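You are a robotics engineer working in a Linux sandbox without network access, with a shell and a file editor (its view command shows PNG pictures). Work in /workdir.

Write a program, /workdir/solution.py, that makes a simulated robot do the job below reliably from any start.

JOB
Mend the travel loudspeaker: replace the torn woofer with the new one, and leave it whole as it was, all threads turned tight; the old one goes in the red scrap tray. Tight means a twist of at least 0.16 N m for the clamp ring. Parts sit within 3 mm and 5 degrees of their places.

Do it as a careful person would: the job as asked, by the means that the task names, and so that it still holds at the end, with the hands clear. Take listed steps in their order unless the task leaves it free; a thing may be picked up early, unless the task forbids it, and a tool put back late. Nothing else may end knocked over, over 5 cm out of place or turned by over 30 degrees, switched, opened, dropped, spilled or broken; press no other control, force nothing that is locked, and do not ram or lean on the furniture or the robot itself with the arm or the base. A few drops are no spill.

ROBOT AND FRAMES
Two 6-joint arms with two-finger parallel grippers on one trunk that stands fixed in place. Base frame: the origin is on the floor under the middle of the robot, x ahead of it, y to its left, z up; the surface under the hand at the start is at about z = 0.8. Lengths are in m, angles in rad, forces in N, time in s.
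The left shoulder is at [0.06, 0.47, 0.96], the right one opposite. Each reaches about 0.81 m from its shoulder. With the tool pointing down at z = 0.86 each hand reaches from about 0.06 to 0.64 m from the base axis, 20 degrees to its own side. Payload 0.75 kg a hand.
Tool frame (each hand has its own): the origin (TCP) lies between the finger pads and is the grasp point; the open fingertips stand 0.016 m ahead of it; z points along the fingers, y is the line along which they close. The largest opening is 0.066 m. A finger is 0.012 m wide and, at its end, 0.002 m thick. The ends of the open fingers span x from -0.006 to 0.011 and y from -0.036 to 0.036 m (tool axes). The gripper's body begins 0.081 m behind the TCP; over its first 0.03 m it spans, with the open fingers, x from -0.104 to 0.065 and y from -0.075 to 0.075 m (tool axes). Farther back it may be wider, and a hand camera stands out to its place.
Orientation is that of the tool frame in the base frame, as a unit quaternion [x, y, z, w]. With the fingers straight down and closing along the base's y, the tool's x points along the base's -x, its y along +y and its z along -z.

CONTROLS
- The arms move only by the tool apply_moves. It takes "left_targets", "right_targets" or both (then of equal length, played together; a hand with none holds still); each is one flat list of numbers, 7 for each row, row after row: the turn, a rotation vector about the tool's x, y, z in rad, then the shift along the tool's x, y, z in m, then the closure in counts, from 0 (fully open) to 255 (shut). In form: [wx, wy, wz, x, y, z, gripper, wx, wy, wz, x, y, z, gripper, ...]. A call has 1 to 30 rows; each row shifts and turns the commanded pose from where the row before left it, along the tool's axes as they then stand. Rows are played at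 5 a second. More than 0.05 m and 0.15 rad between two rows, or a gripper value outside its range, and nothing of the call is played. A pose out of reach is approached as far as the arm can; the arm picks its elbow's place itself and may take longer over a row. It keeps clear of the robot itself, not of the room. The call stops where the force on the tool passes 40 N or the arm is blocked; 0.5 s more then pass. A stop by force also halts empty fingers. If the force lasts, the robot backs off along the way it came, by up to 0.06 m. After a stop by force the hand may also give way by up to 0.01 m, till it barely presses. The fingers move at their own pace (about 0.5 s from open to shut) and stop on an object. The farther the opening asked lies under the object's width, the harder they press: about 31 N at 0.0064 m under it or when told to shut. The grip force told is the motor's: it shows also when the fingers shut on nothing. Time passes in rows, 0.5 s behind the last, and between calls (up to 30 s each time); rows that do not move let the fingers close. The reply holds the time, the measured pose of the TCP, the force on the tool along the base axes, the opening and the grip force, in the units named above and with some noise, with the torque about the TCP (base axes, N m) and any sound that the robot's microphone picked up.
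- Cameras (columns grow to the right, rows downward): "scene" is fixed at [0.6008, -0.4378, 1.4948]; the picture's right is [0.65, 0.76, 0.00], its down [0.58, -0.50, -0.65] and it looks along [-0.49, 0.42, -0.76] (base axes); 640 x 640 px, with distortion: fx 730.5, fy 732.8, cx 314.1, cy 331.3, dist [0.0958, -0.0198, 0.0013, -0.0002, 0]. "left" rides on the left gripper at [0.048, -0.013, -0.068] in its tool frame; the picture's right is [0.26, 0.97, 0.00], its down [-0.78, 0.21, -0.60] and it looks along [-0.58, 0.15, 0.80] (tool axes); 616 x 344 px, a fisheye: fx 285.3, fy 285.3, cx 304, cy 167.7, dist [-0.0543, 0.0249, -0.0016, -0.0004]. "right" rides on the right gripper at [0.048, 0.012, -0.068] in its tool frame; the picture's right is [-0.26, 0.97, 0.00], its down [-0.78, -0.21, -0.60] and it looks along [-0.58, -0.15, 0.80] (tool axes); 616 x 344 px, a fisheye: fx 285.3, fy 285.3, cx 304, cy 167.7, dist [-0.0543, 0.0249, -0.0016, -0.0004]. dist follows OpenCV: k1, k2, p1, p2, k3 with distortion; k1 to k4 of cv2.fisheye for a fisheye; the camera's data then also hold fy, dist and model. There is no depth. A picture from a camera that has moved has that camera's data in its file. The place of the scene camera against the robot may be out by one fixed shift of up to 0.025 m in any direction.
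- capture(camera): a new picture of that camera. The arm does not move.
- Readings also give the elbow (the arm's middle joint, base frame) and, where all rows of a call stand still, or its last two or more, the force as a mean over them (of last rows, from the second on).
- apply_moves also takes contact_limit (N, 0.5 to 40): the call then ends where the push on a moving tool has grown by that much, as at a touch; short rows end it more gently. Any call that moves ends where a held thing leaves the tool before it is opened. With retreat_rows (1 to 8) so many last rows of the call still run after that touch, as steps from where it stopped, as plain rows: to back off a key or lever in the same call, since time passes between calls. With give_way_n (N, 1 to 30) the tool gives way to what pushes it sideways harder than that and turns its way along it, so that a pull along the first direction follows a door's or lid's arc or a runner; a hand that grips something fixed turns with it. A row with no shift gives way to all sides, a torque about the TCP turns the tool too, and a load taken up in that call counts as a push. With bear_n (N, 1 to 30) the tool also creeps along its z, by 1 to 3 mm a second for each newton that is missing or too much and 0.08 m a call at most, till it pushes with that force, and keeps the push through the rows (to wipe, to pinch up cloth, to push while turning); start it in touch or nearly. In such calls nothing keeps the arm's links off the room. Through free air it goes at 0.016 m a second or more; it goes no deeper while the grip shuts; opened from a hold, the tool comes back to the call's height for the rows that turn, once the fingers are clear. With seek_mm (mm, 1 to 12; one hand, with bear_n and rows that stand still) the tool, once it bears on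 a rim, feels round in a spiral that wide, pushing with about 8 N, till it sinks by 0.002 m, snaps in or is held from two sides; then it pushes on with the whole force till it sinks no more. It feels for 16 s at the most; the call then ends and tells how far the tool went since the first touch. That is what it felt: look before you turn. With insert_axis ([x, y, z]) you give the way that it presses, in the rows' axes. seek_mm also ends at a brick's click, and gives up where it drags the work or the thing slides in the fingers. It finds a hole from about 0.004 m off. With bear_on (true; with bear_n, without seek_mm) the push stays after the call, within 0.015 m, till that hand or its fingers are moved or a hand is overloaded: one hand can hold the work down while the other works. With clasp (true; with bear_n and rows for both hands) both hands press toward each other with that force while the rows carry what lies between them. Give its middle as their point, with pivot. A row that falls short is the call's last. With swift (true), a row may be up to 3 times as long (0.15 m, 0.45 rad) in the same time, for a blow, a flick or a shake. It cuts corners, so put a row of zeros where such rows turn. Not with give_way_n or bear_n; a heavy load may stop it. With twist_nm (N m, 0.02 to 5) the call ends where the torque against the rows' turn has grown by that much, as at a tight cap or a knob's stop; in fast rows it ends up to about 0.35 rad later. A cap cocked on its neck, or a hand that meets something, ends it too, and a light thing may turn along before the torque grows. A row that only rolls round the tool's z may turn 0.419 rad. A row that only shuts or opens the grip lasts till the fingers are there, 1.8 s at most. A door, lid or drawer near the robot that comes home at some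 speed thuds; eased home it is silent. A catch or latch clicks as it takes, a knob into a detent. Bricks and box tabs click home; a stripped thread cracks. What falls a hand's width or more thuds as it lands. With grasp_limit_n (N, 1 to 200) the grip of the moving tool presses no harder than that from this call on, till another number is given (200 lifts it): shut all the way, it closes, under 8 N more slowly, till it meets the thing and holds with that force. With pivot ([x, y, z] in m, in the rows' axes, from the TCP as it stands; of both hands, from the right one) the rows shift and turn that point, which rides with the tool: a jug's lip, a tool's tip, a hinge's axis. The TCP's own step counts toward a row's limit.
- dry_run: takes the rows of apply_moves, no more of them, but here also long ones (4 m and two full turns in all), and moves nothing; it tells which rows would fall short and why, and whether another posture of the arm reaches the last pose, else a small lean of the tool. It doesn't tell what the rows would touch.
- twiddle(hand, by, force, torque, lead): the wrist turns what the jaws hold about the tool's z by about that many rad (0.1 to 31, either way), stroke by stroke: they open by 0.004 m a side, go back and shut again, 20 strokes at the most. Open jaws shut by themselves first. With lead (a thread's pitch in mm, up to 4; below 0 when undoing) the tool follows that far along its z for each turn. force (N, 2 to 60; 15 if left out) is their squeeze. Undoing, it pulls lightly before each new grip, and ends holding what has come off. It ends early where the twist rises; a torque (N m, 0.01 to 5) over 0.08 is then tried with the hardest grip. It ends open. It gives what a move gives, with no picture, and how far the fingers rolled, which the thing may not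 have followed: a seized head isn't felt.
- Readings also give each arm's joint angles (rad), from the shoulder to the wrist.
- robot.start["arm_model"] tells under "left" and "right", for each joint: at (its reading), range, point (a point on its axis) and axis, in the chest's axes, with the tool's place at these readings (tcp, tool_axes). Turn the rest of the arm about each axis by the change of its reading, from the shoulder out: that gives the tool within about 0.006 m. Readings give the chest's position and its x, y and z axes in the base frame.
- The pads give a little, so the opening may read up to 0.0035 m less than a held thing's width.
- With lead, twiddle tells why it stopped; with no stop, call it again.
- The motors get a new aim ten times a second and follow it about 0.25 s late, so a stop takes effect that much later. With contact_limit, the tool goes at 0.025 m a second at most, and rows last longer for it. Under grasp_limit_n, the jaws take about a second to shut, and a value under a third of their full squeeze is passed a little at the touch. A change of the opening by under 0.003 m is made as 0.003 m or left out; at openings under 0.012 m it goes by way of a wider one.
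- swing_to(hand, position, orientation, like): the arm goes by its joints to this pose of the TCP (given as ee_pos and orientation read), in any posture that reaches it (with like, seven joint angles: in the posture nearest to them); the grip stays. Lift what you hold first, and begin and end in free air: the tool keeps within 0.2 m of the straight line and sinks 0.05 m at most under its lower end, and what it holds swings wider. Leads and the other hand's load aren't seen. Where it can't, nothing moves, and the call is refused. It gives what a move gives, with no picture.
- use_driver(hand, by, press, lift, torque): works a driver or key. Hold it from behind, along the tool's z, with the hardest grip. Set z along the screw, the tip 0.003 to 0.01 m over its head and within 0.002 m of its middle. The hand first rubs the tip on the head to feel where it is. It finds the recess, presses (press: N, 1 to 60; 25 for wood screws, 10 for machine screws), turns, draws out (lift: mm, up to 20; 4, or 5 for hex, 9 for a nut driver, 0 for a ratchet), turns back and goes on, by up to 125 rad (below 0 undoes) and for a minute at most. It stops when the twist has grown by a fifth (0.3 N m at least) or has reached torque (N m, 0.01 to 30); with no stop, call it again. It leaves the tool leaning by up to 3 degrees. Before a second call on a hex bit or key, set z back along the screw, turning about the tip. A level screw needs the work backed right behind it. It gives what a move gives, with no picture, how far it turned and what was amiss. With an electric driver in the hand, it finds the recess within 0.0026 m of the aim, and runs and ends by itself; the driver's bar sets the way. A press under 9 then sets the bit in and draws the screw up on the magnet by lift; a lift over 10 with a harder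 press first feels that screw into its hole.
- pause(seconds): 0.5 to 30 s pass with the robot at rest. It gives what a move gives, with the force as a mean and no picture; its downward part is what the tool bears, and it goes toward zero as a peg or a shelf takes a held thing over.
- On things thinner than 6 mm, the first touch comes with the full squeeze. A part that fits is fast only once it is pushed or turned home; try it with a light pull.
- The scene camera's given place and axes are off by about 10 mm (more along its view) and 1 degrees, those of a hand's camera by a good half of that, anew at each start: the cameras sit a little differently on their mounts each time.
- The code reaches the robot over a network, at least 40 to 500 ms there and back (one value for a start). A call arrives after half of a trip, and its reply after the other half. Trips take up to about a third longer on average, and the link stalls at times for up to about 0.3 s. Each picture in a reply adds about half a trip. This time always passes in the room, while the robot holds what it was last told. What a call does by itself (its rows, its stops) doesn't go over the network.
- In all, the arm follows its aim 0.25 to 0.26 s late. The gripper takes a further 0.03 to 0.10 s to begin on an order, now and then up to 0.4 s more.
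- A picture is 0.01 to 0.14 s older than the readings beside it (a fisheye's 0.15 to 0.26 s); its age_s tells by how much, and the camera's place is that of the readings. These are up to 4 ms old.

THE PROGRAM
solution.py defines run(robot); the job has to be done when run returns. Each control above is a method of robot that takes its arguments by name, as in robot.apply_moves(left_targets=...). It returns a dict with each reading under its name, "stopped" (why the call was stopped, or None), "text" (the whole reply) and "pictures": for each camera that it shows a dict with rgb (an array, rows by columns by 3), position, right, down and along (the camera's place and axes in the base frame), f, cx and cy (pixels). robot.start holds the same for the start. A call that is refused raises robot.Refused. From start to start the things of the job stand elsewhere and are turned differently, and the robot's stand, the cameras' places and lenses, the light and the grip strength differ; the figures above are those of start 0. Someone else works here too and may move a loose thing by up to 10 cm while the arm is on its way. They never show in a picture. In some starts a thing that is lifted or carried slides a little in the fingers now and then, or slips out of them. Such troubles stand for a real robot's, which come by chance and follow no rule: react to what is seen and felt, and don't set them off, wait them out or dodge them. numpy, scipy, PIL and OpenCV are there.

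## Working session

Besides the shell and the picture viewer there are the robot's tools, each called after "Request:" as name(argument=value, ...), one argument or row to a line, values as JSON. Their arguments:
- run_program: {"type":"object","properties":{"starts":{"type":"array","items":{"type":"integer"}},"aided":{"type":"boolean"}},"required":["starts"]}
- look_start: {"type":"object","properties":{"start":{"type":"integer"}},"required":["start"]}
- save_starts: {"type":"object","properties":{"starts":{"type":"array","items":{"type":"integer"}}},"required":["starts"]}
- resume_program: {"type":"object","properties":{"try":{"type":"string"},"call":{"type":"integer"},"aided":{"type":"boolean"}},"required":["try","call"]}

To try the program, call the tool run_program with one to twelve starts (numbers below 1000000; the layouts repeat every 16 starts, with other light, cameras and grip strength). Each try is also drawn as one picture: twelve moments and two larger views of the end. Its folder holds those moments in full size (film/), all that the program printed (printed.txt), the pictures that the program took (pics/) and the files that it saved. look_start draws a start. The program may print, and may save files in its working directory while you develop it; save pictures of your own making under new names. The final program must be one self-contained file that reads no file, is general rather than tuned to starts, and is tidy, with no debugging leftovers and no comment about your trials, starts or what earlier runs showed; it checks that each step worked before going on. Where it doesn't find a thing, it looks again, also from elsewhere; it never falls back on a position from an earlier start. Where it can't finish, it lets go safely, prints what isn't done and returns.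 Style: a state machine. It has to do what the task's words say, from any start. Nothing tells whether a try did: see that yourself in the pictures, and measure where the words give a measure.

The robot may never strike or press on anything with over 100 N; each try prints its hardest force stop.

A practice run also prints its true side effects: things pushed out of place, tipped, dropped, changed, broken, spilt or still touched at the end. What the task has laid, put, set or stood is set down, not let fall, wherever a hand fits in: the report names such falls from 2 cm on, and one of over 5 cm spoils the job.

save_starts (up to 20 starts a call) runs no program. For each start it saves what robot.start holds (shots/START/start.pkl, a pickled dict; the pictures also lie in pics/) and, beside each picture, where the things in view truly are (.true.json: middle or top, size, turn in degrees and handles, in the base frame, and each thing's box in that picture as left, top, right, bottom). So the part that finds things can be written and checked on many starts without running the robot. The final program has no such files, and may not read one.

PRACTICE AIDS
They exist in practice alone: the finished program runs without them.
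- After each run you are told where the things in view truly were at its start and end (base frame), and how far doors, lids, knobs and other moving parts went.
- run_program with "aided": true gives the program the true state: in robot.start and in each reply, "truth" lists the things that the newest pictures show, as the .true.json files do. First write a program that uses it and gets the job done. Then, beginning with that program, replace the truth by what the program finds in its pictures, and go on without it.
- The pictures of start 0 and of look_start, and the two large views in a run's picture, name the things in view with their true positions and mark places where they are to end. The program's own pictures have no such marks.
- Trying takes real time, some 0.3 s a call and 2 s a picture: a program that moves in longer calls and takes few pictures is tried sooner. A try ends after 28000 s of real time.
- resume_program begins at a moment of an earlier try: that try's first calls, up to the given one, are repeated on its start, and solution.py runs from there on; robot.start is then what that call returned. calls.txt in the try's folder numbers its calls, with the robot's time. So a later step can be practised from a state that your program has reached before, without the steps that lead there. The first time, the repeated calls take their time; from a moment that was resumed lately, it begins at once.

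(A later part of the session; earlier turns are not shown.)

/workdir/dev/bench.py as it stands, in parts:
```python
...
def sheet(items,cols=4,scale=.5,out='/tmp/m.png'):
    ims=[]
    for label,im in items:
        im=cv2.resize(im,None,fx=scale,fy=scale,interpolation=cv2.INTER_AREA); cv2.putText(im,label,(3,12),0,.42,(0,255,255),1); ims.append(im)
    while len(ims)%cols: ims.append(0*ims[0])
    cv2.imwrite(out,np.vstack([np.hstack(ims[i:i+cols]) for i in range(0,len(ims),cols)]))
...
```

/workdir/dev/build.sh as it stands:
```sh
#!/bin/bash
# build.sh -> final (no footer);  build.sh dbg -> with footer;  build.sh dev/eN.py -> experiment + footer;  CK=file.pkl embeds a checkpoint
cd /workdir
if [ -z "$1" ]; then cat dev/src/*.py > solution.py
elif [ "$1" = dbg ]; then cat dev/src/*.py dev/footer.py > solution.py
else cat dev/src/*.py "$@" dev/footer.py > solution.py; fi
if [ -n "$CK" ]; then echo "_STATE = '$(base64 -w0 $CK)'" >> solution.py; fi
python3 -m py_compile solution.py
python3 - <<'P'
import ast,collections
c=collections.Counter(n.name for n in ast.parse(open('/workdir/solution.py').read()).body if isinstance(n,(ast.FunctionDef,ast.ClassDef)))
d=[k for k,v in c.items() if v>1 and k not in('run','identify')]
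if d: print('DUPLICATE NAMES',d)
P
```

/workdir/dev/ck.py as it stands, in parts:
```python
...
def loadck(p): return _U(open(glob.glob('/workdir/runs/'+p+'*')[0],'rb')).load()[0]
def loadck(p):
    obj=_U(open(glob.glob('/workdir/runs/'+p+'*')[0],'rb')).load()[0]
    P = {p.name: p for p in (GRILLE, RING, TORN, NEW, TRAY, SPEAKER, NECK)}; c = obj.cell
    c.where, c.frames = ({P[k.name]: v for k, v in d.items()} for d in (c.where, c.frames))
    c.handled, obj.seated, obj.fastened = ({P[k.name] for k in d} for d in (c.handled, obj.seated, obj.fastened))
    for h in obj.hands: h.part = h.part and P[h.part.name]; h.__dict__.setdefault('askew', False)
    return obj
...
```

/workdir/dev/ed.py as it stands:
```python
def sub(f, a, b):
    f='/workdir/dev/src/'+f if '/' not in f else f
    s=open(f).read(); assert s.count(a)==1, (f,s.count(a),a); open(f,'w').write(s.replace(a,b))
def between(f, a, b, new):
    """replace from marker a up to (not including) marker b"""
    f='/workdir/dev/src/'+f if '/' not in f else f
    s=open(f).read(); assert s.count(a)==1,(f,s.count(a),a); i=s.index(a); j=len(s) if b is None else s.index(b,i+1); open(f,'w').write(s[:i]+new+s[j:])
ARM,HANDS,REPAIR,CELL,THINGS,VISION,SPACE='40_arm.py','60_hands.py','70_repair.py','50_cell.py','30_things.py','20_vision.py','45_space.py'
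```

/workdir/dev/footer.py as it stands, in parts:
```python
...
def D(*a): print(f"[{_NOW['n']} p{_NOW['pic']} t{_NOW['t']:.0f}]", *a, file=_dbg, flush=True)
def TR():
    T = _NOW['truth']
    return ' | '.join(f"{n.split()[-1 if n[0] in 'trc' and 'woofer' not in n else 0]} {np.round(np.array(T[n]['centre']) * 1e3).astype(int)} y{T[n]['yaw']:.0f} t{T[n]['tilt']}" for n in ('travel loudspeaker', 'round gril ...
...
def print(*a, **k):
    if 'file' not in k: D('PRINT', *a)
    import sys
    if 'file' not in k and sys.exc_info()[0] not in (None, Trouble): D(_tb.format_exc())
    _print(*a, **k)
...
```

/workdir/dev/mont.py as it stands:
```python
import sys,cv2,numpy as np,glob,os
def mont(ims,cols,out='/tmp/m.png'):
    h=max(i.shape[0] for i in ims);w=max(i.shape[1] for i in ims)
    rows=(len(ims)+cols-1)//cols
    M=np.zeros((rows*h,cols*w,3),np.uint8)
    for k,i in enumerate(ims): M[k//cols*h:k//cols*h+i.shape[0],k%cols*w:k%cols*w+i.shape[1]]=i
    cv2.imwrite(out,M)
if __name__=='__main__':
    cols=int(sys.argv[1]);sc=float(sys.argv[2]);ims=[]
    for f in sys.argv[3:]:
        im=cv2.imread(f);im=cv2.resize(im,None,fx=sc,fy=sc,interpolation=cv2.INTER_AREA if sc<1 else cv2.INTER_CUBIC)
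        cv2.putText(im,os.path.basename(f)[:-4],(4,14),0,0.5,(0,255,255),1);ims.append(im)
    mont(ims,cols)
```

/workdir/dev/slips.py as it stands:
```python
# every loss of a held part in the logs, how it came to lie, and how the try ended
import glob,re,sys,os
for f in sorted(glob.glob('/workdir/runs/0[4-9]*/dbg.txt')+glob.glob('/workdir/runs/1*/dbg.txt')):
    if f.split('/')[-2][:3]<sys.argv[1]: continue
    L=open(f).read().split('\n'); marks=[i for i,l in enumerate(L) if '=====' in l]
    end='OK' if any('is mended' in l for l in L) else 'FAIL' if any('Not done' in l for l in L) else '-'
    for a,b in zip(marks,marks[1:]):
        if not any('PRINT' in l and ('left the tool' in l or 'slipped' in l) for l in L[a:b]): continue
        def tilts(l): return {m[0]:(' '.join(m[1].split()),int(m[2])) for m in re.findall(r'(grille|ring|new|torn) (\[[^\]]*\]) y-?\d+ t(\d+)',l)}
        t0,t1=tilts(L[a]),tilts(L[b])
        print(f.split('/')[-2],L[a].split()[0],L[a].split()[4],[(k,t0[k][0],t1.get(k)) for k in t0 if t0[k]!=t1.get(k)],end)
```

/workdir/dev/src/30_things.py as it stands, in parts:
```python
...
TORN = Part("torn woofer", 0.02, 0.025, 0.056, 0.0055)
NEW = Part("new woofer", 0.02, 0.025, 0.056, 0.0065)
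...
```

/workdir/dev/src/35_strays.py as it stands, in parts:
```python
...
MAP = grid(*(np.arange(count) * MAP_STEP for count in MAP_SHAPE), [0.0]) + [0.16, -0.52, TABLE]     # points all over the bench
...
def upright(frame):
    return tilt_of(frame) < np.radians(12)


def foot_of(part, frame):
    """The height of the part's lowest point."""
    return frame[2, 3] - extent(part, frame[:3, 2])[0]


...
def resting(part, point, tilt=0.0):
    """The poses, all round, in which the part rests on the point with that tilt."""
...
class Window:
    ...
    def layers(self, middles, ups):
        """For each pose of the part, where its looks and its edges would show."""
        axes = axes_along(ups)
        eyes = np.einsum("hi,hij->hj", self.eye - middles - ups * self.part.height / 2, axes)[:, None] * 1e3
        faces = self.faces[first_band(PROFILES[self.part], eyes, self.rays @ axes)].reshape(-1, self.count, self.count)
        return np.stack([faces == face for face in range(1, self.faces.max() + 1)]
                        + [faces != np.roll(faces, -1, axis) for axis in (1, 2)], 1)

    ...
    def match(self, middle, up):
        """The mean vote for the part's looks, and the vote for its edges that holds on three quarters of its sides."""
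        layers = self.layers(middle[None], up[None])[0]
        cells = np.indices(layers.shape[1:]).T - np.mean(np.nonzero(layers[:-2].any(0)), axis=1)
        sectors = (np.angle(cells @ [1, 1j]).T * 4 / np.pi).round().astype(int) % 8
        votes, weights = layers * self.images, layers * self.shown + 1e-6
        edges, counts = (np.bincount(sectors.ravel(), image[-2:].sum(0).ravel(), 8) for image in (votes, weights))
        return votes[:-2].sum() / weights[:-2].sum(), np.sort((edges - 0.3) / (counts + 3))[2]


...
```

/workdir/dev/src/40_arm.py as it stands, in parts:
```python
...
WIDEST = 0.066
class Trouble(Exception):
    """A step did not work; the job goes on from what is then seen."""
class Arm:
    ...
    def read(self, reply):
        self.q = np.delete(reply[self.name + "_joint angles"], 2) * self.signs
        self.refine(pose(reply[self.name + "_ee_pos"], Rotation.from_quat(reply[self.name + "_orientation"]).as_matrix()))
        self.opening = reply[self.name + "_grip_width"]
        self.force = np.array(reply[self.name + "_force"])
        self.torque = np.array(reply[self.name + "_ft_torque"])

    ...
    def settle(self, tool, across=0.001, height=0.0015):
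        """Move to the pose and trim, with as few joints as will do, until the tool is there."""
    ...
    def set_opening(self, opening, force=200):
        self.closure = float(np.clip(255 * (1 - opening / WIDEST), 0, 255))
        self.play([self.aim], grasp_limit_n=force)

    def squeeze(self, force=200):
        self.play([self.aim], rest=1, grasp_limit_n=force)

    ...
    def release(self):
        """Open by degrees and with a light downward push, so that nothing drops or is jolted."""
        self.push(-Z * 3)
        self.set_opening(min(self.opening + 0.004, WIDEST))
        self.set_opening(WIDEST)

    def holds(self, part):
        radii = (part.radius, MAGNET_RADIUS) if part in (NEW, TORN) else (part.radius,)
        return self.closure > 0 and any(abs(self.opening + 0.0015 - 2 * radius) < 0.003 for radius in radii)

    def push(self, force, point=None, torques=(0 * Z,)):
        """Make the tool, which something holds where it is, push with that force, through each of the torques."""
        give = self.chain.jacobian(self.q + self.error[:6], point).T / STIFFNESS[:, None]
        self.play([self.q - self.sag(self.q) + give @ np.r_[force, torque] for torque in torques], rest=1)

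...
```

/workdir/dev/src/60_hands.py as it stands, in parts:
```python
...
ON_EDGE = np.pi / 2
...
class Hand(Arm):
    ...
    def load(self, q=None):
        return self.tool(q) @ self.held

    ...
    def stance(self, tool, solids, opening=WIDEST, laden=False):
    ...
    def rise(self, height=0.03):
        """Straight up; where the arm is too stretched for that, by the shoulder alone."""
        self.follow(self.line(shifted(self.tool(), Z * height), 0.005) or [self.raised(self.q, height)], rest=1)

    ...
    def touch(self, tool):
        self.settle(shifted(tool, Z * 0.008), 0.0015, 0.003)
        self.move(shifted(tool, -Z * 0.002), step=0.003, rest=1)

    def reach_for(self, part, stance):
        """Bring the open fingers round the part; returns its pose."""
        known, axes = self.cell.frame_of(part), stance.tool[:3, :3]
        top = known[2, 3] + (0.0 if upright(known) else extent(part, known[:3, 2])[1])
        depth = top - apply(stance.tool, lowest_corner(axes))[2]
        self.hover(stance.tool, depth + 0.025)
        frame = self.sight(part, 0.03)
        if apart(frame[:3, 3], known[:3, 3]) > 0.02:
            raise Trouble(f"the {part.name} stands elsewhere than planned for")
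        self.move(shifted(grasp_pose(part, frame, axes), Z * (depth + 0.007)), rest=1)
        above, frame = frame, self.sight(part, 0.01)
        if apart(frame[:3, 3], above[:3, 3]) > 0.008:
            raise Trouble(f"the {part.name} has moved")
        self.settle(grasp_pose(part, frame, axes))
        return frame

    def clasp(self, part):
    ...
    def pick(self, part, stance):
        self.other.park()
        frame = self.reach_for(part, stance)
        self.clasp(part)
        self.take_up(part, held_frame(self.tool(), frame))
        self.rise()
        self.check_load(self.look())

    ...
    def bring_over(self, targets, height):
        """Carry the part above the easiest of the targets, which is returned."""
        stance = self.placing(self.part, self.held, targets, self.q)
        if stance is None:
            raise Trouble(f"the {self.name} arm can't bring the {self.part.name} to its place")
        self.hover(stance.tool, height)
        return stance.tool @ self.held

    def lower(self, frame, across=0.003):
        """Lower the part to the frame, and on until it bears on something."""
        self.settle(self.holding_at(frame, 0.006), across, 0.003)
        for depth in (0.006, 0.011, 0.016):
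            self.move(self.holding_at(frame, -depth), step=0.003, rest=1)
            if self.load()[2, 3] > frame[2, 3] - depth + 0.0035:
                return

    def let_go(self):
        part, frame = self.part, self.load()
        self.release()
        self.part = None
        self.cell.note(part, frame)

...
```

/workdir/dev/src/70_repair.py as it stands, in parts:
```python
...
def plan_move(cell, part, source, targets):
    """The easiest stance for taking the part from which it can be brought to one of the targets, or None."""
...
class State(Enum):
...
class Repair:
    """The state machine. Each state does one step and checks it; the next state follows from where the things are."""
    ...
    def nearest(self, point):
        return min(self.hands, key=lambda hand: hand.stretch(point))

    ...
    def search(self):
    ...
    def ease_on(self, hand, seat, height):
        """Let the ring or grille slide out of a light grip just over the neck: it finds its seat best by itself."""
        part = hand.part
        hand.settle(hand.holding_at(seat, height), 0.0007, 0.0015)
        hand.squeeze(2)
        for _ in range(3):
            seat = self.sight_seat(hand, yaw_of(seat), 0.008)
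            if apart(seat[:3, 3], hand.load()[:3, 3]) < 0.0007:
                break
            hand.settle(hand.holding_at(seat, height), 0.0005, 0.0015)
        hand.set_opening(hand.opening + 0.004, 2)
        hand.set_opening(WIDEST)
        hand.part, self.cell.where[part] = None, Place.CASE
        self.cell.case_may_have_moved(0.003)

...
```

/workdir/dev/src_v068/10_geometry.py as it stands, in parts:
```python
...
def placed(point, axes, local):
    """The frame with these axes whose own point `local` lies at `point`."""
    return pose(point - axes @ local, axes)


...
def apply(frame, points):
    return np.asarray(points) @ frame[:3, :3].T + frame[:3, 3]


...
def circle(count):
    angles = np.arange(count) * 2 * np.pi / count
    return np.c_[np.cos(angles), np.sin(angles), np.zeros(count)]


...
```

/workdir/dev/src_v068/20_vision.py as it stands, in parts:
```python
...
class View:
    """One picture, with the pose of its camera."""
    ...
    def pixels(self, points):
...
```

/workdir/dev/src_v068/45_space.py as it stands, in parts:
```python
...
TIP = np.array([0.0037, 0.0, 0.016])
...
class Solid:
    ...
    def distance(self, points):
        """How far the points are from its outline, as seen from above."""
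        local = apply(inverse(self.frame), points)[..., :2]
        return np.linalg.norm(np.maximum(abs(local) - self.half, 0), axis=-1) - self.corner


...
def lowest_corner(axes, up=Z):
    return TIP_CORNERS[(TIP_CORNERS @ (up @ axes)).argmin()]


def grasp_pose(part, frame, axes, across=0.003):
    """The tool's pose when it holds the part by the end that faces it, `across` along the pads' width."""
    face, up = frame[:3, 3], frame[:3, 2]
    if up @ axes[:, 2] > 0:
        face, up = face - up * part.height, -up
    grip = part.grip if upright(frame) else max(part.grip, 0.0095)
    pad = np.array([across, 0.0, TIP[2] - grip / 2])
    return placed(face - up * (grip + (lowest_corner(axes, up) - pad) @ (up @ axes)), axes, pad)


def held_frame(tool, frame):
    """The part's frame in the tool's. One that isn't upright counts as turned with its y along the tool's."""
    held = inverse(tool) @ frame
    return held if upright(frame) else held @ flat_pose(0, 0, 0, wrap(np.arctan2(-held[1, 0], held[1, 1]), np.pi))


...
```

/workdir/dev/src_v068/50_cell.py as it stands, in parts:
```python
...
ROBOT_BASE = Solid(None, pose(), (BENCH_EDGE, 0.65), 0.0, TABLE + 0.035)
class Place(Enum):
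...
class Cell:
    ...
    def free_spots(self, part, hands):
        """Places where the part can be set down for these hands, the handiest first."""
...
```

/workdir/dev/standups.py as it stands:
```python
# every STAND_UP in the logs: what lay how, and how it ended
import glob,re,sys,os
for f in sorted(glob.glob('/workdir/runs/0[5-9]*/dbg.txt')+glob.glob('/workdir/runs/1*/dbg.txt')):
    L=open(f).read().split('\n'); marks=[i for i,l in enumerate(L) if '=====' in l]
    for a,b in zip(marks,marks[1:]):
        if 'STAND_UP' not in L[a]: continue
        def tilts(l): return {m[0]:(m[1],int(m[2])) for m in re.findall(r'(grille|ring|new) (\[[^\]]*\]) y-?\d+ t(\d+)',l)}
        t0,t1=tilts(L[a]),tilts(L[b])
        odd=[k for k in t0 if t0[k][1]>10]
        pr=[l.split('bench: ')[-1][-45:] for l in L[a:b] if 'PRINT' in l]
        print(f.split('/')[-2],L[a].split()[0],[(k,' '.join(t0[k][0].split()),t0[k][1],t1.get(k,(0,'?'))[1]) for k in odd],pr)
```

```bash
cd /workdir; cat dev/bench.py | head -60
```

```text
# bench.py : helpers to replay vision on all saved hand pictures
exec(open('/workdir/dev/lab.py').read())
NAMES={GRILLE:'round grille',RING:'clamp ring',TORN:'torn woofer',NEW:'new woofer',TRAY:'scrap tray'}
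def runs(*pats): return [os.path.basename(d) for p in pats for d in sorted(glob.glob(f'/workdir/runs/{p}*')) if os.path.exists(d+'/log.pkl') and glob.glob(d+'/pics/*png')]
def true_top(T,part):
    t=T[NAMES[part]]; return flat_pose(*(np.array(t['centre'])+Z*part.height/2),np.radians(t['yaw']))
def sheet(items,cols=4,scale=.5,out='/tmp/m.png'):
    ims=[]
    for label,im in items:
        im=cv2.resize(im,None,fx=scale,fy=scale,interpolation=cv2.INTER_AREA); cv2.putText(im,label,(3,12),0,.42,(0,255,255),1); ims.append(im)
    while len(ims)%cols: ims.append(0*ims[0])
    cv2.imwrite(out,np.vstack([np.hstack(ims[i:i+cols]) for i in range(0,len(ims),cols)]))
def crop(v,point,half=.045,size=200,img=None):
    c=v.pixels(point); r=half*v.focal[0]/np.linalg.norm(point-v.frame[:3,3]); s=size/2/r
    return cv2.warpAffine(bgr(v) if img is None else img,np.array([[s,0,size/2-s*c[0]],[0,s,size/2-s*c[1]]]),(size,size),flags=cv2.INTER_CUBIC)
def finger_cover(v,tool,opening,points):
    """share of the points that the fingers hide (rough)"""
    eye=v.frame[:3,3]; b=hand_balls(opening,np.zeros(3))[7:]; c=apply(tool,b[:,:3]); d=unit(points-eye)
    t=((c-eye)@d.T).T; dist=np.linalg.norm(eye+d[:,None]*t[...,None]-c,axis=2)
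    return (dist<b[:,3]*.8).any(1).mean()
```

```bash
cd /workdir; cat dev/lab.py | head -40; cat > /tmp/edge.py <<'E'
exec(open('/workdir/dev/bench.py').read())
def views(name,pics):
    d=glob.glob(f'/workdir/runs/{name}*')[0]
    LOG,V=pickle.load(open(d+'/log.pkl','rb'))
    caps=[(i,r['pictures'][k['camera']]) for i,(m,k,r) in enumerate(LOG,1) if m=='capture']
    files=sorted(glob.glob(d+'/pics/*.png'),key=lambda f:(int(os.path.basename(f).split('_')[0]),f))[-len(caps):]
    for pic,name,frame,tool,opening,truth in V:
        if pic not in pics: continue
        p=dict(caps[pic-1][1]);p['rgb']=cv2.imread(files[pic-1])[...,::-1]
        yield pic,View(p,frame),p['rgb'][...,::-1].copy()
items=[]
for pic,v,im in views('080_start32',(38,40,46,89)):
    im=cv2.resize(im,None,fx=1.3,fy=1.3)
    for x,z,c in ((.2,.8,(0,0,255)),(.18,.8,(0,255,0)),(.2,.835,(255,0,255)),(.18,.835,(0,255,255))):
        pts=np.array([[x,y,z] for y in np.arange(-.4,.4,.01)]); px=v.pixels(pts)*1.3
        for p in px:
            if np.isfinite(p).all() and abs(p).max()<2000: cv2.circle(im,tuple(int(a) for a in p),1,c,-1)
    items.append((str(pic),im))
sheet(items,2,1.0)
E
python3 /tmp/edge.py
```

```text
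# dev helpers for offline work: exec(open('dev/lab.py').read())
import pickle,glob,time,sys,json,os
for _f in sorted(glob.glob('/workdir/dev/src/*.py')): exec(compile(open(_f).read(),_f,'exec'))
sys.path.insert(0,'/workdir/dev')
from mont import mont
np.set_printoptions(precision=2,suppress=True,linewidth=200)
U=np.array([1e3,1e3,1e3,57.3,57.3,57.3])
def shot(s):
    st=pickle.load(open(f'/workdir/shots/{s}/start.pkl','rb'));d={}
    for c in ['scene','left','right']:
        for t in json.load(open(f'/workdir/shots/{s}/pics/000_{c}.true.json'))['things']: d.setdefault(t['name'],t)
    return st,d
def true_case(d):
    t=d['travel loudspeaker'];return flat_pose(*t['centre'][:2],.8,np.radians(t['yaw']))@pose(-CASE_MIDDLE)
def bgr(v): return np.ascontiguousarray(v.rgb[...,::-1].astype(np.uint8))
def load_run(name):
    """views of a run: list of dict(view, arm, tool, opening, truth, file)"""
    d=glob.glob(f'/workdir/runs/{name}*')[0]
    LOG,V=pickle.load(open(d+'/log.pkl','rb'))
    caps=[(k['camera'],r['pictures'][k['camera']]) for m,k,r in LOG if m=='capture']
    files=sorted(glob.glob(d+'/pics/*.png'),key=lambda f:(int(os.path.basename(f).split('_')[0]),f))[-len(caps):]
    out=[]
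    for pic,name,frame,tool,opening,truth in V:
        p=dict(caps[pic-1][1]);p['rgb']=cv2.imread(files[pic-1])[...,::-1]
        v=View(p,frame); mask_fingers(v,tool,opening)
        out.append(dict(view=v,arm=name,tool=tool,opening=opening,truth=truth,file=os.path.basename(files[pic-1])[:-4],pic=pic))
    return out
def rectify(v,frame,half=0.032,res=0.0001,img=None):
    a=span(half,res);g=grid(a,a);P=apply(frame,np.c_[g[:,1],-g[:,0],0*g[:,0]]);px=v.pixels(P).reshape(len(a),len(a),2).astype(np.float32)
    return cv2.remap(bgr(v) if img is None else img,px[...,0],px[...,1],cv2.INTER_CUBIC)
def plot(series, w=1500, h=230, out='/tmp/m.png'):
    """series: list of (title, [(x, y, bgr), ...])"""
    ims=[]
    for title,sets in series:
        im=np.full((h,w,3),255,np.uint8); xs=np.concatenate([s[0] for s in sets]); ys=np.concatenate([s[1] for s in sets])
        x0,x1=xs.min(),xs.max(); y0,y1=np.percentile(ys,[0.5,99.5]); y1+=1e-9
        fx=lambda x:(40+(np.asarray(x)-x0)/(x1-x0+1e-9)*(w-50)).astype(int); fy=lambda y:(h-15-(np.clip(y,y0,y1)-y0)/(y1-y0)*(h-25)).astype(int)
        st=10**np.floor(np.log10((y1-y0)/2))
        for v in np.arange(np.ceil(y0/st),y1/st)*st: cv2.line(im,(40,int(fy(v))),(w,int(fy(v))),(220,220,220)); cv2.putText(im,f'{v:g}',(0,int(fy(v))+4),0,.4,(0,0,0))
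        st=10**np.floor(np.log10((x1-x0)/3))
```

View /tmp/m.png

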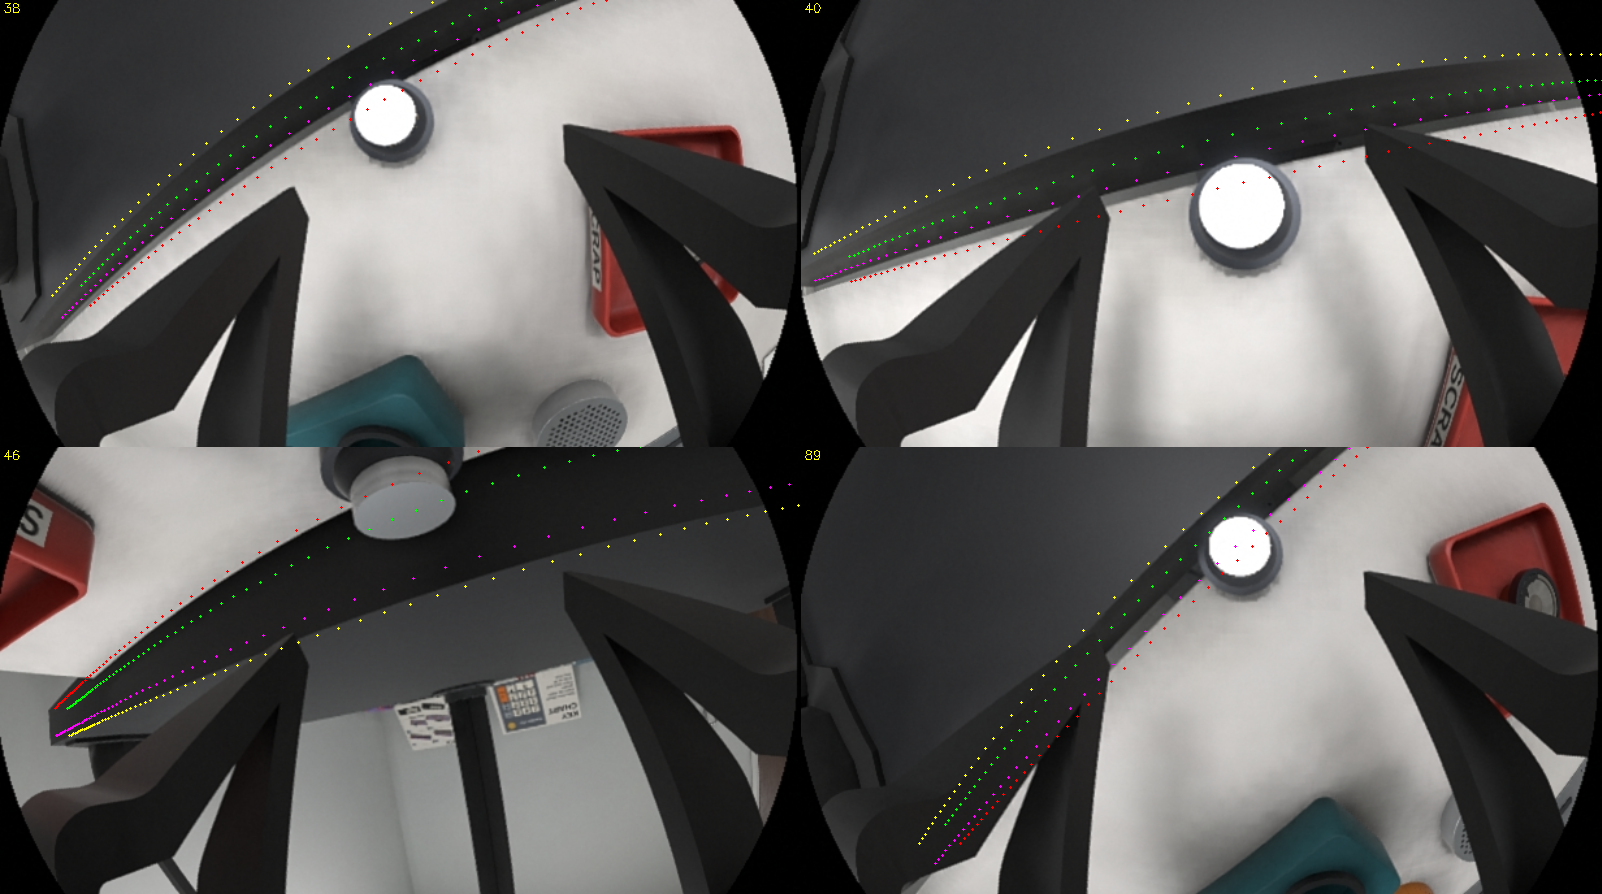

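```bash
cd /workdir; sed -n 1,75p dev/src/30_things.py; grep -n "MAGNET_RADIUS\|BENCH_EDGE\|ROBOT_BASE" dev/src/*.py | cut -c1-170; cat dev/e45.py | head -50
```

```text
# ---------------------------------------------------------------- the loudspeaker's case
# Its frame stands on the bench under the woofer's axis, with x toward the label.

CASE_ENDS = (-0.035, 0.097)
CASE_HALF_WIDTH = 0.031
CASE_CORNER = 0.0092
CASE_TOP = 0.042
CASE_BEVEL = 0.0018
CASE_FOOT = 0.005
LABEL = (0.035, 0.093, -0.008, 0.026)
CASE_MIDDLE = X * 0.031


def rounded_rim(x0, x1, half_width, corner):
    """Points round a rectangle with rounded corners, and their outward normals."""
    x0, x1, y = x0 + corner, x1 - corner, half_width - corner
    corners = np.array([[x1, y, 0], [x0, y, 0], [x0, -y, 0], [x1, -y, 0]])
    cores, normals = [], []
    for index in range(4):
        first, last = corners[index], corners[(index + 1) % 4]
        for share in np.linspace(0, 1, 8)[1:-1]:
            cores.append(first)
            normals.append(about_z((index + share) * np.pi / 2)[:, 0])
        for share in np.linspace(0, 1, int(np.linalg.norm(last - first) / 0.0024)):
            cores.append(first + share * (last - first))
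            normals.append(about_z((index + 1) * np.pi / 2)[:, 0])
    return np.array(cores) + np.array(normals) * corner, np.array(normals)


def label_rim():
    x0, x1, y0, y1 = LABEL
    corners = np.array([[x1, y1, CASE_TOP], [x0, y1, CASE_TOP], [x0, y0, CASE_TOP], [x1, y0, CASE_TOP]])
    points, normals = [], []
    for index, count in enumerate((30, 18, 30, 18)):
        first, last = corners[index], corners[(index + 1) % 4]
        points.append(first + np.linspace(0.06, 0.94, count)[:, None] * (last - first))
        normals.append(np.tile(np.cross(Z, unit(last - first)), (count, 1)))
    return np.concatenate(points), np.concatenate(normals)


def case_outline(outermost, screens=()):
    """The case's silhouette and its label's border, less what its outermost part and the parts in `screens` hide.
    A wall that is seen at a grazing angle fades to grey, so its foot has no sharp edge."""
    rim, rim_normals = rounded_rim(*CASE_ENDS, CASE_HALF_WIDTH, CASE_CORNER)
    label, label_normals = label_rim()

    def outline(view, frame):
        eye = apply(inverse(frame), view.frame[:3, 3])
        aside = ((eye - rim) * rim_normals).sum(1)
        slope = np.arctan2(np.maximum(-aside, 0), eye[2] - CASE_TOP)[:, None]
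        top = rim + Z * CASE_TOP + CASE_BEVEL * ((np.cos(slope) - 1) * rim_normals + (np.sin(slope) - 1) * Z)
        points = np.r_[np.where(aside[:, None] > 0, rim + Z * CASE_FOOT, top), label]
        normals = np.r_[rim_normals, label_normals]
        hidden = behind(eye, points, pose(), outermost.radius + 0.002, CASE_TOP + 0.002, outermost.seat + 0.004)
        for part, top in screens:
            hidden |= behind(eye, points, inverse(frame) @ top, part.radius + 0.002, -part.height - 0.001, 0.001)
        vague = np.r_[(aside > 0.03 * eye[2]) & (aside < 0.2 * eye[2]), np.zeros(len(label), bool)]
        images = view.colour[..., 0], view.teal, view.pale, view.dark
        return [Contour(points[used], np.cross(Z, normals[used]), normals[used], *images, weight)
                for used, weight in ((~hidden & ~vague, 1.0), (~hidden & vague, 0.1))]
    return outline


def turned_about(frame, point, yaw):
    return frame @ pose(point) @ flat_pose(0, 0, 0, yaw) @ pose(-point)


def search_case(view, outline, guess, reach, height, yaw):
    """Find the case within about `reach`, `height` (m) and `yaw` (rad) of the guess."""
    frames = [turned_about(guess, CASE_MIDDLE, angle) for angle in span(yaw, 0.09)]
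    shifts = grid(span(reach, 0.005), span(reach, 0.005), span(height, 0.012))
    frame = search_outline(view, frames, outline, shifts, 0.004)
    frames = [turned_about(frame, CASE_MIDDLE, angle) for angle in span(0.06, 0.03)]
dev/src/35_strays.py:16:BENCH_EDGE = 0.2
dev/src/35_strays.py:17:MAGNET_RADIUS = 0.0143     # as the fingers meet it, next to the basket
dev/src/35_strays.py:161:    places = places[places[:, 0] > min(BENCH_EDGE, centre[0])]
dev/src/40_arm.py:204:        radii = (part.radius, MAGNET_RADIUS) if part in (NEW, TORN) else (part.radius,)
dev/src/50_cell.py:6:ROBOT_BASE = Solid(None, pose(), (BENCH_EDGE, 0.65), 0.0, TABLE + 0.035)
dev/src/50_cell.py:161:                  and ROBOT_BASE.distance(start[:3, 3]) > 0 and not self.taken(start[:3, 3], part)]
dev/src/50_cell.py:178:        found = [ROBOT_BASE]
dev/src/50_cell.py:216:        cost += 3 * np.maximum(0.05 + part.radius - ROBOT_BASE.distance(MAP), 0)


PATIENCE = 300
KINDS = 'GSWH'; CYCLES = 20; _C = dict(n=0, y=None)
def state():
    T = _NOW['truth']; g = lambda n: np.r_[np.array(T[n]['centre']) * 1e3, T[n]['yaw'], T[n]['tilt']] if n in T else np.full(5, np.nan)
    return np.array([g('travel loudspeaker'), g('clamp ring'), g('new woofer'), g('round grille')])
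def wrap180(a): return (a + 180) % 360 - 180
def delta(a, b):
    d = b - a; spin = wrap180(d[2, 3] - d[0, 3]); ring = wrap180(d[1, 3] - d[0, 3]); moved = np.linalg.norm(d[0, :2])
    return f"case {moved:.0f} {wrap180(d[0, 3]):.0f} ring {ring:.0f} spin {spin:.0f} z{b[3, 2]:.0f} t{b[3, 4]:.0f}" + (' KICK' if abs(spin) > 3 or abs(ring) > 2 or not moved < 3.5 else '')
def protocol(self, hand, targets):
    n = _C['n']; _C['n'] += 1
    if n == 0: rng = np.random.default_rng(_NOW['n']); _C['k'] = ''.join(''.join(rng.permutation(list(KINDS))) for _ in range(40))
    kind = _C['k'][n]
    if hand.load()[2, 3] > TABLE + 0.08 and apart(hand.load()[:3, 3], self.cell.case[:3, 3]) < 0.01:
        aim = self.sight_seat(hand, yaw_of(hand.load()), 0.012)
    else:
        aim = self.aim_at_case(hand, targets, 0.025)
    s0 = state()
    try:
        if kind == 'G':
            hand.lower(aim @ pose(Z * 0.004), 0.0008); s1 = state(); hand.release()
        else:
            hand.settle(hand.holding_at(aim, 0.009), 0.0008, 0.0015)
            if kind != 'S': hand.squeeze(2)
            if kind != 'H':
                hand.move(hand.holding_at(aim, 0.005), 0.002)
                hand.move(hand.holding_at(aim, -0.002), 0.0004, rest=1)
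            s1 = state()
            hand.set_opening(hand.opening + 0.004, 200 if kind == 'S' else 2); hand.set_opening(WIDEST)
    finally:
        D('CYCLE', n, kind, 'at', delta(s0, locals().get('s1', state())), '| end', delta(s0, state()))
    hand.part = None; self.cell.where[GRILLE] = Place.CASE
    hand.rise(0.025); self.cell.case_may_have_moved(0.003)
    self.check_seat(hand, GRILLE)
def fit_grille(self):
    s = state(); _C['y'] = s[1, 3] - s[0, 3]
    targets = turns_of(self.cell.seat(GRILLE), 6)
    protocol(self, self.fetch(GRILLE, targets), targets)
_press = Repair.press_grille
def press_grille(self):
    if _C['n'] >= CYCLES: return _press(self)
    cell = self.cell; s0 = state()
    stance = min((g for h in self.hands for g in h.grasps(GRILLE, cell.seat(GRILLE), LEANS)), key=lambda g: g.cost + abs(g.q - g.hand.q).max())
    hand = stance.hand
    if np.linalg.norm(gap(hand.tool(), stance.tool)[:3]) < 0.04:
        frame = hand.sight(GRILLE, 0.012); hand.settle(grasp_pose(GRILLE, frame, stance.tool[:3, :3]))
    else:
        hand.other.park(); frame = hand.reach_for(GRILLE, stance)
```

```bash
cd /workdir; grep -n -A22 "^class Part" dev/src/*.py | cut -c1-190; sed -n '/^def joint_room/,/^$/p' dev/src/10_geometry.py
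```

```text
dev/src/30_things.py:105:class Part:
dev/src/30_things.py-106-    name: str
dev/src/30_things.py-107-    radius: float
dev/src/30_things.py-108-    height: float
dev/src/30_things.py-109-    seat: float = 0.0       # the height of its top over the bench, when it is in its place
dev/src/30_things.py-110-    grip: float = 0.0       # how far below its top the fingertips take it
dev/src/30_things.py-111-
dev/src/30_things.py-112-
dev/src/30_things.py-113-GRILLE = Part("grille", 0.029, 0.0205, 0.0625, 0.0165)
dev/src/30_things.py-114-RING = Part("clamp ring", 0.0255, 0.016, 0.059, 0.012)
dev/src/30_things.py-115-TORN = Part("torn woofer", 0.02, 0.025, 0.056, 0.0055)
dev/src/30_things.py-116-NEW = Part("new woofer", 0.02, 0.025, 0.056, 0.0065)
dev/src/30_things.py-117-TRAY = Part("scrap tray", 0.05, 0.024)
dev/src/30_things.py-118-SPEAKER = Part("loudspeaker", 0.066, CASE_TOP)
dev/src/30_things.py-119-NECK = Part("neck", 0.022, 0.006, 0.048, 0.0045)
dev/src/30_things.py-120-TRAY_FLOOR = 0.004
dev/src/30_things.py-121-THREAD_LENGTH = 0.0045
dev/src/30_things.py-122-ROUND = circle(72)
dev/src/30_things.py-123-
dev/src/30_things.py-124-
dev/src/30_things.py-125-def facing(view, frame, points, normals):
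dev/src/30_things.py-126-    """Which points of an upright wall face the camera."""
dev/src/30_things.py-127-    return ((apply(inverse(frame), view.frame[:3, 3]) - points) * normals).sum(1) > 0
def joint_room(q):
    """How far the nearest joint is from the end of its range."""
    return -1.0 if q is None else min((q - JOINT_LOW).min(), (JOINT_HIGH - q).min())
```

```bash
cd /workdir; cat > /tmp/p1.py <<'E'
exec(open('/workdir/dev/ed.py').read())
between(SPACE,'def grasp_pose','def held_frame','''def grasp_pose(part, frame, axes, across=0.003):
    """The tool's pose when it holds the part by the end that faces it, `across` along the pads' width.
    A woofer is held by its flange however it lies, since fingers slide off its basket."""
    face, up = frame[:3, 3], frame[:3, 2]
    depth = grip = part.grip if upright(frame) else max(part.grip, 0.0095)
    if up @ axes[:, 2] > 0:
        face, up = face - up * part.height, -up
        depth = part.height if part in (NEW, TORN) else grip
    pad = np.array([across, 0.0, TIP[2] - grip / 2])
    return placed(face - up * (depth + (lowest_corner(axes, up) - pad) @ (up @ axes)), axes, pad)


''')
sub(HANDS,'''        self.settle(grasp_pose(part, frame, axes))
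        return frame
''','''        grasp = grasp_pose(part, frame, axes)
        if not upright(frame) and apply(grasp, lowest_corner(axes))[2] < foot_of(part, frame) + 0.002:
            self.touch(grasp)
        else:
            self.settle(grasp)
        return frame
''')
between(ARM,'    def holds(self, part):','    def push','''    def holds(self, part):
        return self.closure > 0 and abs(self.opening + 0.0015 - 2 * part.radius) < 0.003

''')
sub('35_strays.py','''BENCH_EDGE = 0.2
MAGNET_RADIUS = 0.0143     # as the fingers meet it, next to the basket
''','''BENCH_EDGE = 0.185          # where the bench meets the robot's base
''')
sub(CELL,'np.maximum(0.05 + part.radius - ROBOT_BASE.distance(MAP), 0)','np.maximum(0.065 + part.radius - ROBOT_BASE.distance(MAP), 0)')
sub('35_strays.py','''        cells = np.indices(layers.shape[1:]).T - np.mean(np.nonzero(layers[:-2].any(0)), axis=1)
''','''        cells = np.indices(layers.shape[1:]).T - ndimage.center_of_mass(layers[:-2].any(0) + 1e-9)
''')
sub(ARM,'''        self.push(-Z * 3)
        self.set_opening(min(self.opening + 0.004, WIDEST))
        self.set_opening(WIDEST)
''','''        self.push(-Z * 3)
        self.squeeze(2)
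        self.loosen()

    def loosen(self):
        self.set_opening(self.opening + 0.004, 2)
        self.set_opening(WIDEST)
''')
sub(REPAIR,'''        hand.set_opening(hand.opening + 0.004, 2)
        hand.set_opening(WIDEST)
''','''        hand.loosen()
''')
E
python3 /tmp/p1.py
cat > dev/e46.py <<'E'


# lay the new woofer face down again and again, and let the program stand it up
PATIENCE = 60
_C = dict(n=0); CYCLES = 4
def flip(self):
    cell = self.cell; rng = np.random.default_rng(_NOW['n'])
    for tilt in (ON_EDGE, 2.62):
        source = cell.frames[NEW]
        spots = list(islice(cell.free_spots(NEW, [self.nearest(source[:3, 3])]), 120))
        for k in rng.permutation(len(spots)):
            if stance := plan_move(cell, NEW, source, resting(NEW, spots[k], tilt)): break
        else: raise Trouble('no flip plan')
        hand = stance.hand; hand.pick(NEW, stance)
        target = hand.bring_over(resting(NEW, spots[k], tilt), 0.03); hand.lower(target); hand.let_go(); hand.rise()
        cell.where[NEW] = Place.UNKNOWN; self.search(); D('FLIPPED', tilt, TR())
def pull_grille(self):
    _C['n'] += 1; flip(self)
Repair.pull_grille = pull_grille
_due = Repair.due
def due(self):
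    d = [s for s in _due(self) if s is not State.SLIDE]
    return [] if d[0] is State.PULL_GRILLE and _C['n'] >= CYCLES else d
Repair.due = due
E
dev/build.sh dev/e46.py
```

```text
(no output)
```

Request:
run_program(
  starts=[1,3,6,12],
  aided=true,
)

```text
start 1: the program ran to its end; ended at 172 s after 33 calls; force stops 0; side effects: none; picture: runs/081_start1/film.png
truly, at the start (base frame, m): travel loudspeaker middle [0.316, -0.037, 0.824], turned -57.0 degrees; new woofer middle [0.266, -0.24, 0.812], turned 141.0 degrees; clamp ring middle [0.299, -0.011, 0.851], turned -57.0 degrees; round grille middle [0.299, -0.011, 0.852], turned -57.0 degrees; torn woofer middle [0.299, -0.011, 0.843], turned -57.0 degrees; red scrap tray top [0.29, 0.14, 0.804], turned -87.0 degrees; scrap tray middle [0.29, 0.14, 0.812], turned -87.0 degrees; screw tray middle [0.55, -0.405, 0.804], turned -90.0 degrees; bottom cover middle [0.601, -0.1, 0.802], turned -88.0 degrees; index card middle [0.54, 0.165, 0.801], turned 0.0 degrees; right-channel speaker middle [0.652, -0.392, 0.805], turned -90.0 degrees; fault note middle [0.61, 0.02, 0.802], turned -82.0 degrees
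truly, at the end (base frame, m): travel loudspeaker middle [0.316, -0.037, 0.824], turned -57.0 degrees; new woofer middle [0.266, -0.24, 0.812], turned 141.0 degrees; clamp ring middle [0.299, -0.011, 0.851], turned -57.0 degrees; round grille middle [0.299, -0.011, 0.852], turned -57.0 degrees; torn woofer middle [0.299, -0.011, 0.843], turned -57.0 degrees; red scrap tray top [0.29, 0.14, 0.804], turned -87.0 degrees; scrap tray middle [0.29, 0.14, 0.812], turned -87.0 degrees; index card middle [0.54, 0.165, 0.801], turned 0.0 degrees; bottom cover middle [0.601, -0.1, 0.802], turned -88.0 degrees; fault note middle [0.61, 0.02, 0.802], turned -82.0 degrees
truly, parts that move: laptop lid turns from 0 (shut) to 125 (open) degrees: -0 at the start, -0 to -0 on the way, -0 at the end
pull the grille off: no flip plan
pull the grille off: no flip plan
pull the grille off: no flip plan
pull the grille off: no flip plan
The loudspeaker is mended.

start 3: the program ran to its end; ended at 182 s after 34 calls; force stops 0; side effects: none; picture: runs/081_start3/film.png
truly, at the start (base frame, m): travel loudspeaker middle [0.392, 0.09, 0.824], turned -43.0 degrees; new woofer middle [0.422, -0.028, 0.812], turned -83.0 degrees; clamp ring middle [0.369, 0.111, 0.851], turned -43.0 degrees; round grille middle [0.369, 0.111, 0.852], turned -43.0 degrees; torn woofer middle [0.369, 0.111, 0.843], turned -43.0 degrees; red scrap tray top [0.34, 0.24, 0.804], turned -87.0 degrees; scrap tray middle [0.34, 0.24, 0.812], turned -87.0 degrees; index card middle [0.59, 0.265, 0.801], turned 0.0 degrees; bottom cover middle [0.651, 0.0, 0.802], turned -88.0 degrees; rubber stamp middle [0.695, 0.235, 0.833], turned -90.0 degrees; fault note middle [0.66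, 0.12, 0.802], turned -82.0 degrees; ink pad middle [0.75, 0.295, 0.805], turned -90.0 degrees; screw tray middle [0.6, -0.305, 0.804], turned -90.0 degrees
truly, at the end (base frame, m): travel loudspeaker middle [0.392, 0.09, 0.824], turned -43.0 degrees; new woofer middle [0.422, -0.028, 0.812], turned -83.0 degrees; clamp ring middle [0.369, 0.111, 0.851], turned -43.0 degrees; round grille middle [0.369, 0.111, 0.852], turned -43.0 degrees; torn woofer middle [0.369, 0.111, 0.843], turned -43.0 degrees; red scrap tray top [0.34, 0.24, 0.804], turned -87.0 degrees; scrap tray middle [0.34, 0.24, 0.812], turned -87.0 degrees; bottom cover middle [0.651, 0.0, 0.802], turned -88.0 degrees; index card middle [0.59, 0.265, 0.801], turned 0.0 degrees; fault note middle [0.66, 0.12, 0.802], turned -82.0 degrees; rubber stamp middle [0.695, 0.235, 0.833], turned -90.0 degrees
truly, parts that move: laptop lid turns from 0 (shut) to 125 (open) degrees: -0 at the start, -0 to -0 on the way, -0 at the end
pull the grille off: no flip plan
pull the grille off: no flip plan
pull the grille off: no flip plan
pull the grille off: no flip plan
The loudspeaker is mended.

start 6: the program ran to its end; ended at 196 s after 35 calls; force stops 0; side effects: none; picture: runs/081_start6/film.png
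truly, at the start (base frame, m): travel loudspeaker middle [0.36, -0.162, 0.824], turned -75.0 degrees; new woofer middle [0.262, -0.066, 0.812], turned 167.0 degrees; clamp ring middle [0.352, -0.132, 0.851], turned -75.0 degrees; round grille middle [0.352, -0.132, 0.852], turned -75.0 degrees; torn woofer middle [0.352, -0.132, 0.843], turned -75.0 degrees; red scrap tray top [0.326, 0.034, 0.804], turned 96.0 degrees; scrap tray middle [0.326, 0.034, 0.812], turned 96.0 degrees; screw tray middle [0.55, -0.355, 0.804], turned -90.0 degrees; battery link middle [0.574, -0.389, 0.804], turned -82.0 degrees; index card middle [0.54, 0.215, 0.801], turned 0.0 degrees; fault note middle [0.61, 0.07, 0.802], turned -82.0 degrees; bottom cover middle [0.601, -0.05, 0.802], turned -88.0 degrees; right-channel speaker middle [0.652, -0.342, 0.805], turned -90.0 degrees; rubber stamp middle [0.645, 0.185, 0.833], turned -90.0 degrees; port board middle [0.682, -0.492, 0.817], turned -90.0 degrees; five point driver middle [0.775, -0.331, 0.872], turned -90.0 degrees
truly, at the end (base frame, m): travel loudspeaker middle [0.36, -0.162, 0.824], turned -75.0 degrees; new woofer middle [0.262, -0.066, 0.812], turned 167.0 degrees; clamp ring middle [0.352, -0.132, 0.851], turned -75.0 degrees; round grille middle [0.352, -0.132, 0.852], turned -75.0 degrees; torn woofer middle [0.352, -0.132, 0.843], turned -75.0 degrees; red scrap tray top [0.326, 0.034, 0.804], turned 96.0 degrees; scrap tray middle [0.326, 0.034, 0.812], turned 96.0 degrees; board screw middle [0.564, -0.309, 0.805], turned -90.0 degrees; board screw middle [0.564, -0.328, 0.805], turned -50.0 degrees; screw tray middle [0.55, -0.355, 0.804], turned -90.0 degrees; board screw middle [0.58, -0.313, 0.805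], turned -10.0 degrees; board screw middle [0.58, -0.332, 0.805], turned 30.0 degrees; bottom cover middle [0.601, -0.05, 0.802], turned -88.0 degrees; battery link middle [0.574, -0.389, 0.804], turned -82.0 degrees; right-channel speaker middle [0.652, -0.342, 0.805], turned -90.0 degrees; fault note middle [0.61, 0.07, 0.802], turned -82.0 degrees
truly, parts that move: laptop lid turns from 0 (shut) to 125 (open) degrees: -0 at the start, -0 to -0 on the way, -0 at the end
pull the grille off: no flip plan
pull the grille off: no flip plan
pull the grille off: no flip plan
pull the grille off: no flip plan
The loudspeaker is mended.

start 12: the program ran to its end; ended at 174 s after 33 calls; force stops 0; side effects: none; picture: runs/081_start12/film.png
truly, at the start (base frame, m): travel loudspeaker middle [0.349, -0.016, 0.824], turned -83.0 degrees; new woofer middle [0.248, 0.019, 0.812], turned 157.0 degrees; clamp ring middle [0.345, 0.015, 0.851], turned -83.0 degrees; round grille middle [0.345, 0.015, 0.852], turned -83.0 degrees; torn woofer middle [0.345, 0.015, 0.843], turned -83.0 degrees; red scrap tray top [0.34, 0.14, 0.804], turned -87.0 degrees; scrap tray middle [0.34, 0.14, 0.812], turned -87.0 degrees; index card middle [0.59, 0.165, 0.801], turned 0.0 degrees; rubber stamp middle [0.695, 0.135, 0.833], turned -90.0 degrees; fault note middle [0.66, 0.02, 0.802], turned -82.0 degrees; bottom cover middle [0.651, -0.1, 0.802], turned -88.0 degrees; ink pad middle [0.75, 0.195, 0.805], turned -90.0 degrees
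truly, at the end (base frame, m): travel loudspeaker middle [0.349, -0.016, 0.824], turned -83.0 degrees; new woofer middle [0.248, 0.019, 0.812], turned 157.0 degrees; clamp ring middle [0.345, 0.015, 0.851], turned -83.0 degrees; round grille middle [0.345, 0.015, 0.852], turned -83.0 degrees; torn woofer middle [0.345, 0.015, 0.843], turned -83.0 degrees; red scrap tray top [0.34, 0.14, 0.804], turned -87.0 degrees; scrap tray middle [0.34, 0.14, 0.812], turned -87.0 degrees; index card middle [0.59, 0.165, 0.801], turned 0.0 degrees; fault note middle [0.66, 0.02, 0.802], turned -82.0 degrees; bottom cover middle [0.651, -0.1, 0.802], turned -88.0 degrees
pull the grille off: no flip plan
pull the grille off: no flip plan
pull the grille off: no flip plan
pull the grille off: no flip plan
The loudspeaker is mended.
```

```bash
cd /workdir; python3 - <<'E'
exec(open('/workdir/dev/ed.py').read())
f='/workdir/dev/e46.py'
sub(f,'''    for tilt in (ON_EDGE, 2.62):
        source = cell.frames[NEW]
''','''    global LEANS
    for tilt in (1.2, 2.62):
        source = cell.frames[NEW]; keep, LEANS = LEANS, np.radians([-45, 45])
        if tilt < 2 and not upright(source): LEANS = keep; continue
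''')
sub(f,'''        for k in rng.permutation(len(spots)):
            if stance := plan_move(cell, NEW, source, resting(NEW, spots[k], tilt)): break
        else: raise Trouble('no flip plan')
''','''        for k in rng.permutation(len(spots))[:12]:
            if stance := plan_move(cell, NEW, source, resting(NEW, spots[k], tilt)): break
        LEANS = keep
        if not stance: raise Trouble('no flip plan')
''')
E
dev/build.sh dev/e46.py; cat dev/ck.py; cat > /tmp/t.py <<'E'
exec(open('/workdir/dev/ck.py').read())
r=loadck(glob.glob('/workdir/runs/081_start1/ck_*PULL*')[0]) 
cell=r.cell; source=cell.frames[NEW]; LEANS=np.radians([-45,45])
spots = list(islice(cell.free_spots(NEW, [r.nearest(source[:3, 3])]), 120)); print(len(spots))
for s in spots[::10]: print(s, plan_move(cell,NEW,source,resting(NEW,s,1.2)) is not None)
E
python3 /tmp/t.py
```

```text
# loadck(path) -> Repair object of a checkpoint (offline)
exec(open('/workdir/dev/bench.py').read())
class _U(pickle.Unpickler):
    def persistent_load(s,k): return None if k=='robot' else globals()[k]
def loadck(p): return _U(open(glob.glob('/workdir/runs/'+p+'*')[0],'rb')).load()[0]
def loadck(p):
    obj=_U(open(glob.glob('/workdir/runs/'+p+'*')[0],'rb')).load()[0]
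    P = {p.name: p for p in (GRILLE, RING, TORN, NEW, TRAY, SPEAKER, NECK)}; c = obj.cell
    c.where, c.frames = ({P[k.name]: v for k, v in d.items()} for d in (c.where, c.frames))
    c.handled, obj.seated, obj.fastened = ({P[k.name] for k in d} for d in (c.handled, obj.seated, obj.fastened))
    for h in obj.hands: h.part = h.part and P[h.part.name]; h.__dict__.setdefault('askew', False)
    return obj
def ang(s):
    t=s.tool; h=heading_of(t); l=np.arctan2(t[:2,2]@[np.cos(h),np.sin(h)],-t[2,2])
    return f"{s.hand.name[0]} h{np.degrees(h):.0f} l{np.degrees(l):.0f} c{s.cost:.2f}"Traceback (most recent call last):
  File "/tmp/t.py", line 2, in <module>
    r=loadck(glob.glob('/workdir/runs/081_start1/ck_*PULL*')[0])
  File "<string>", line 7, in loadck
IndexError: list index out of range
```

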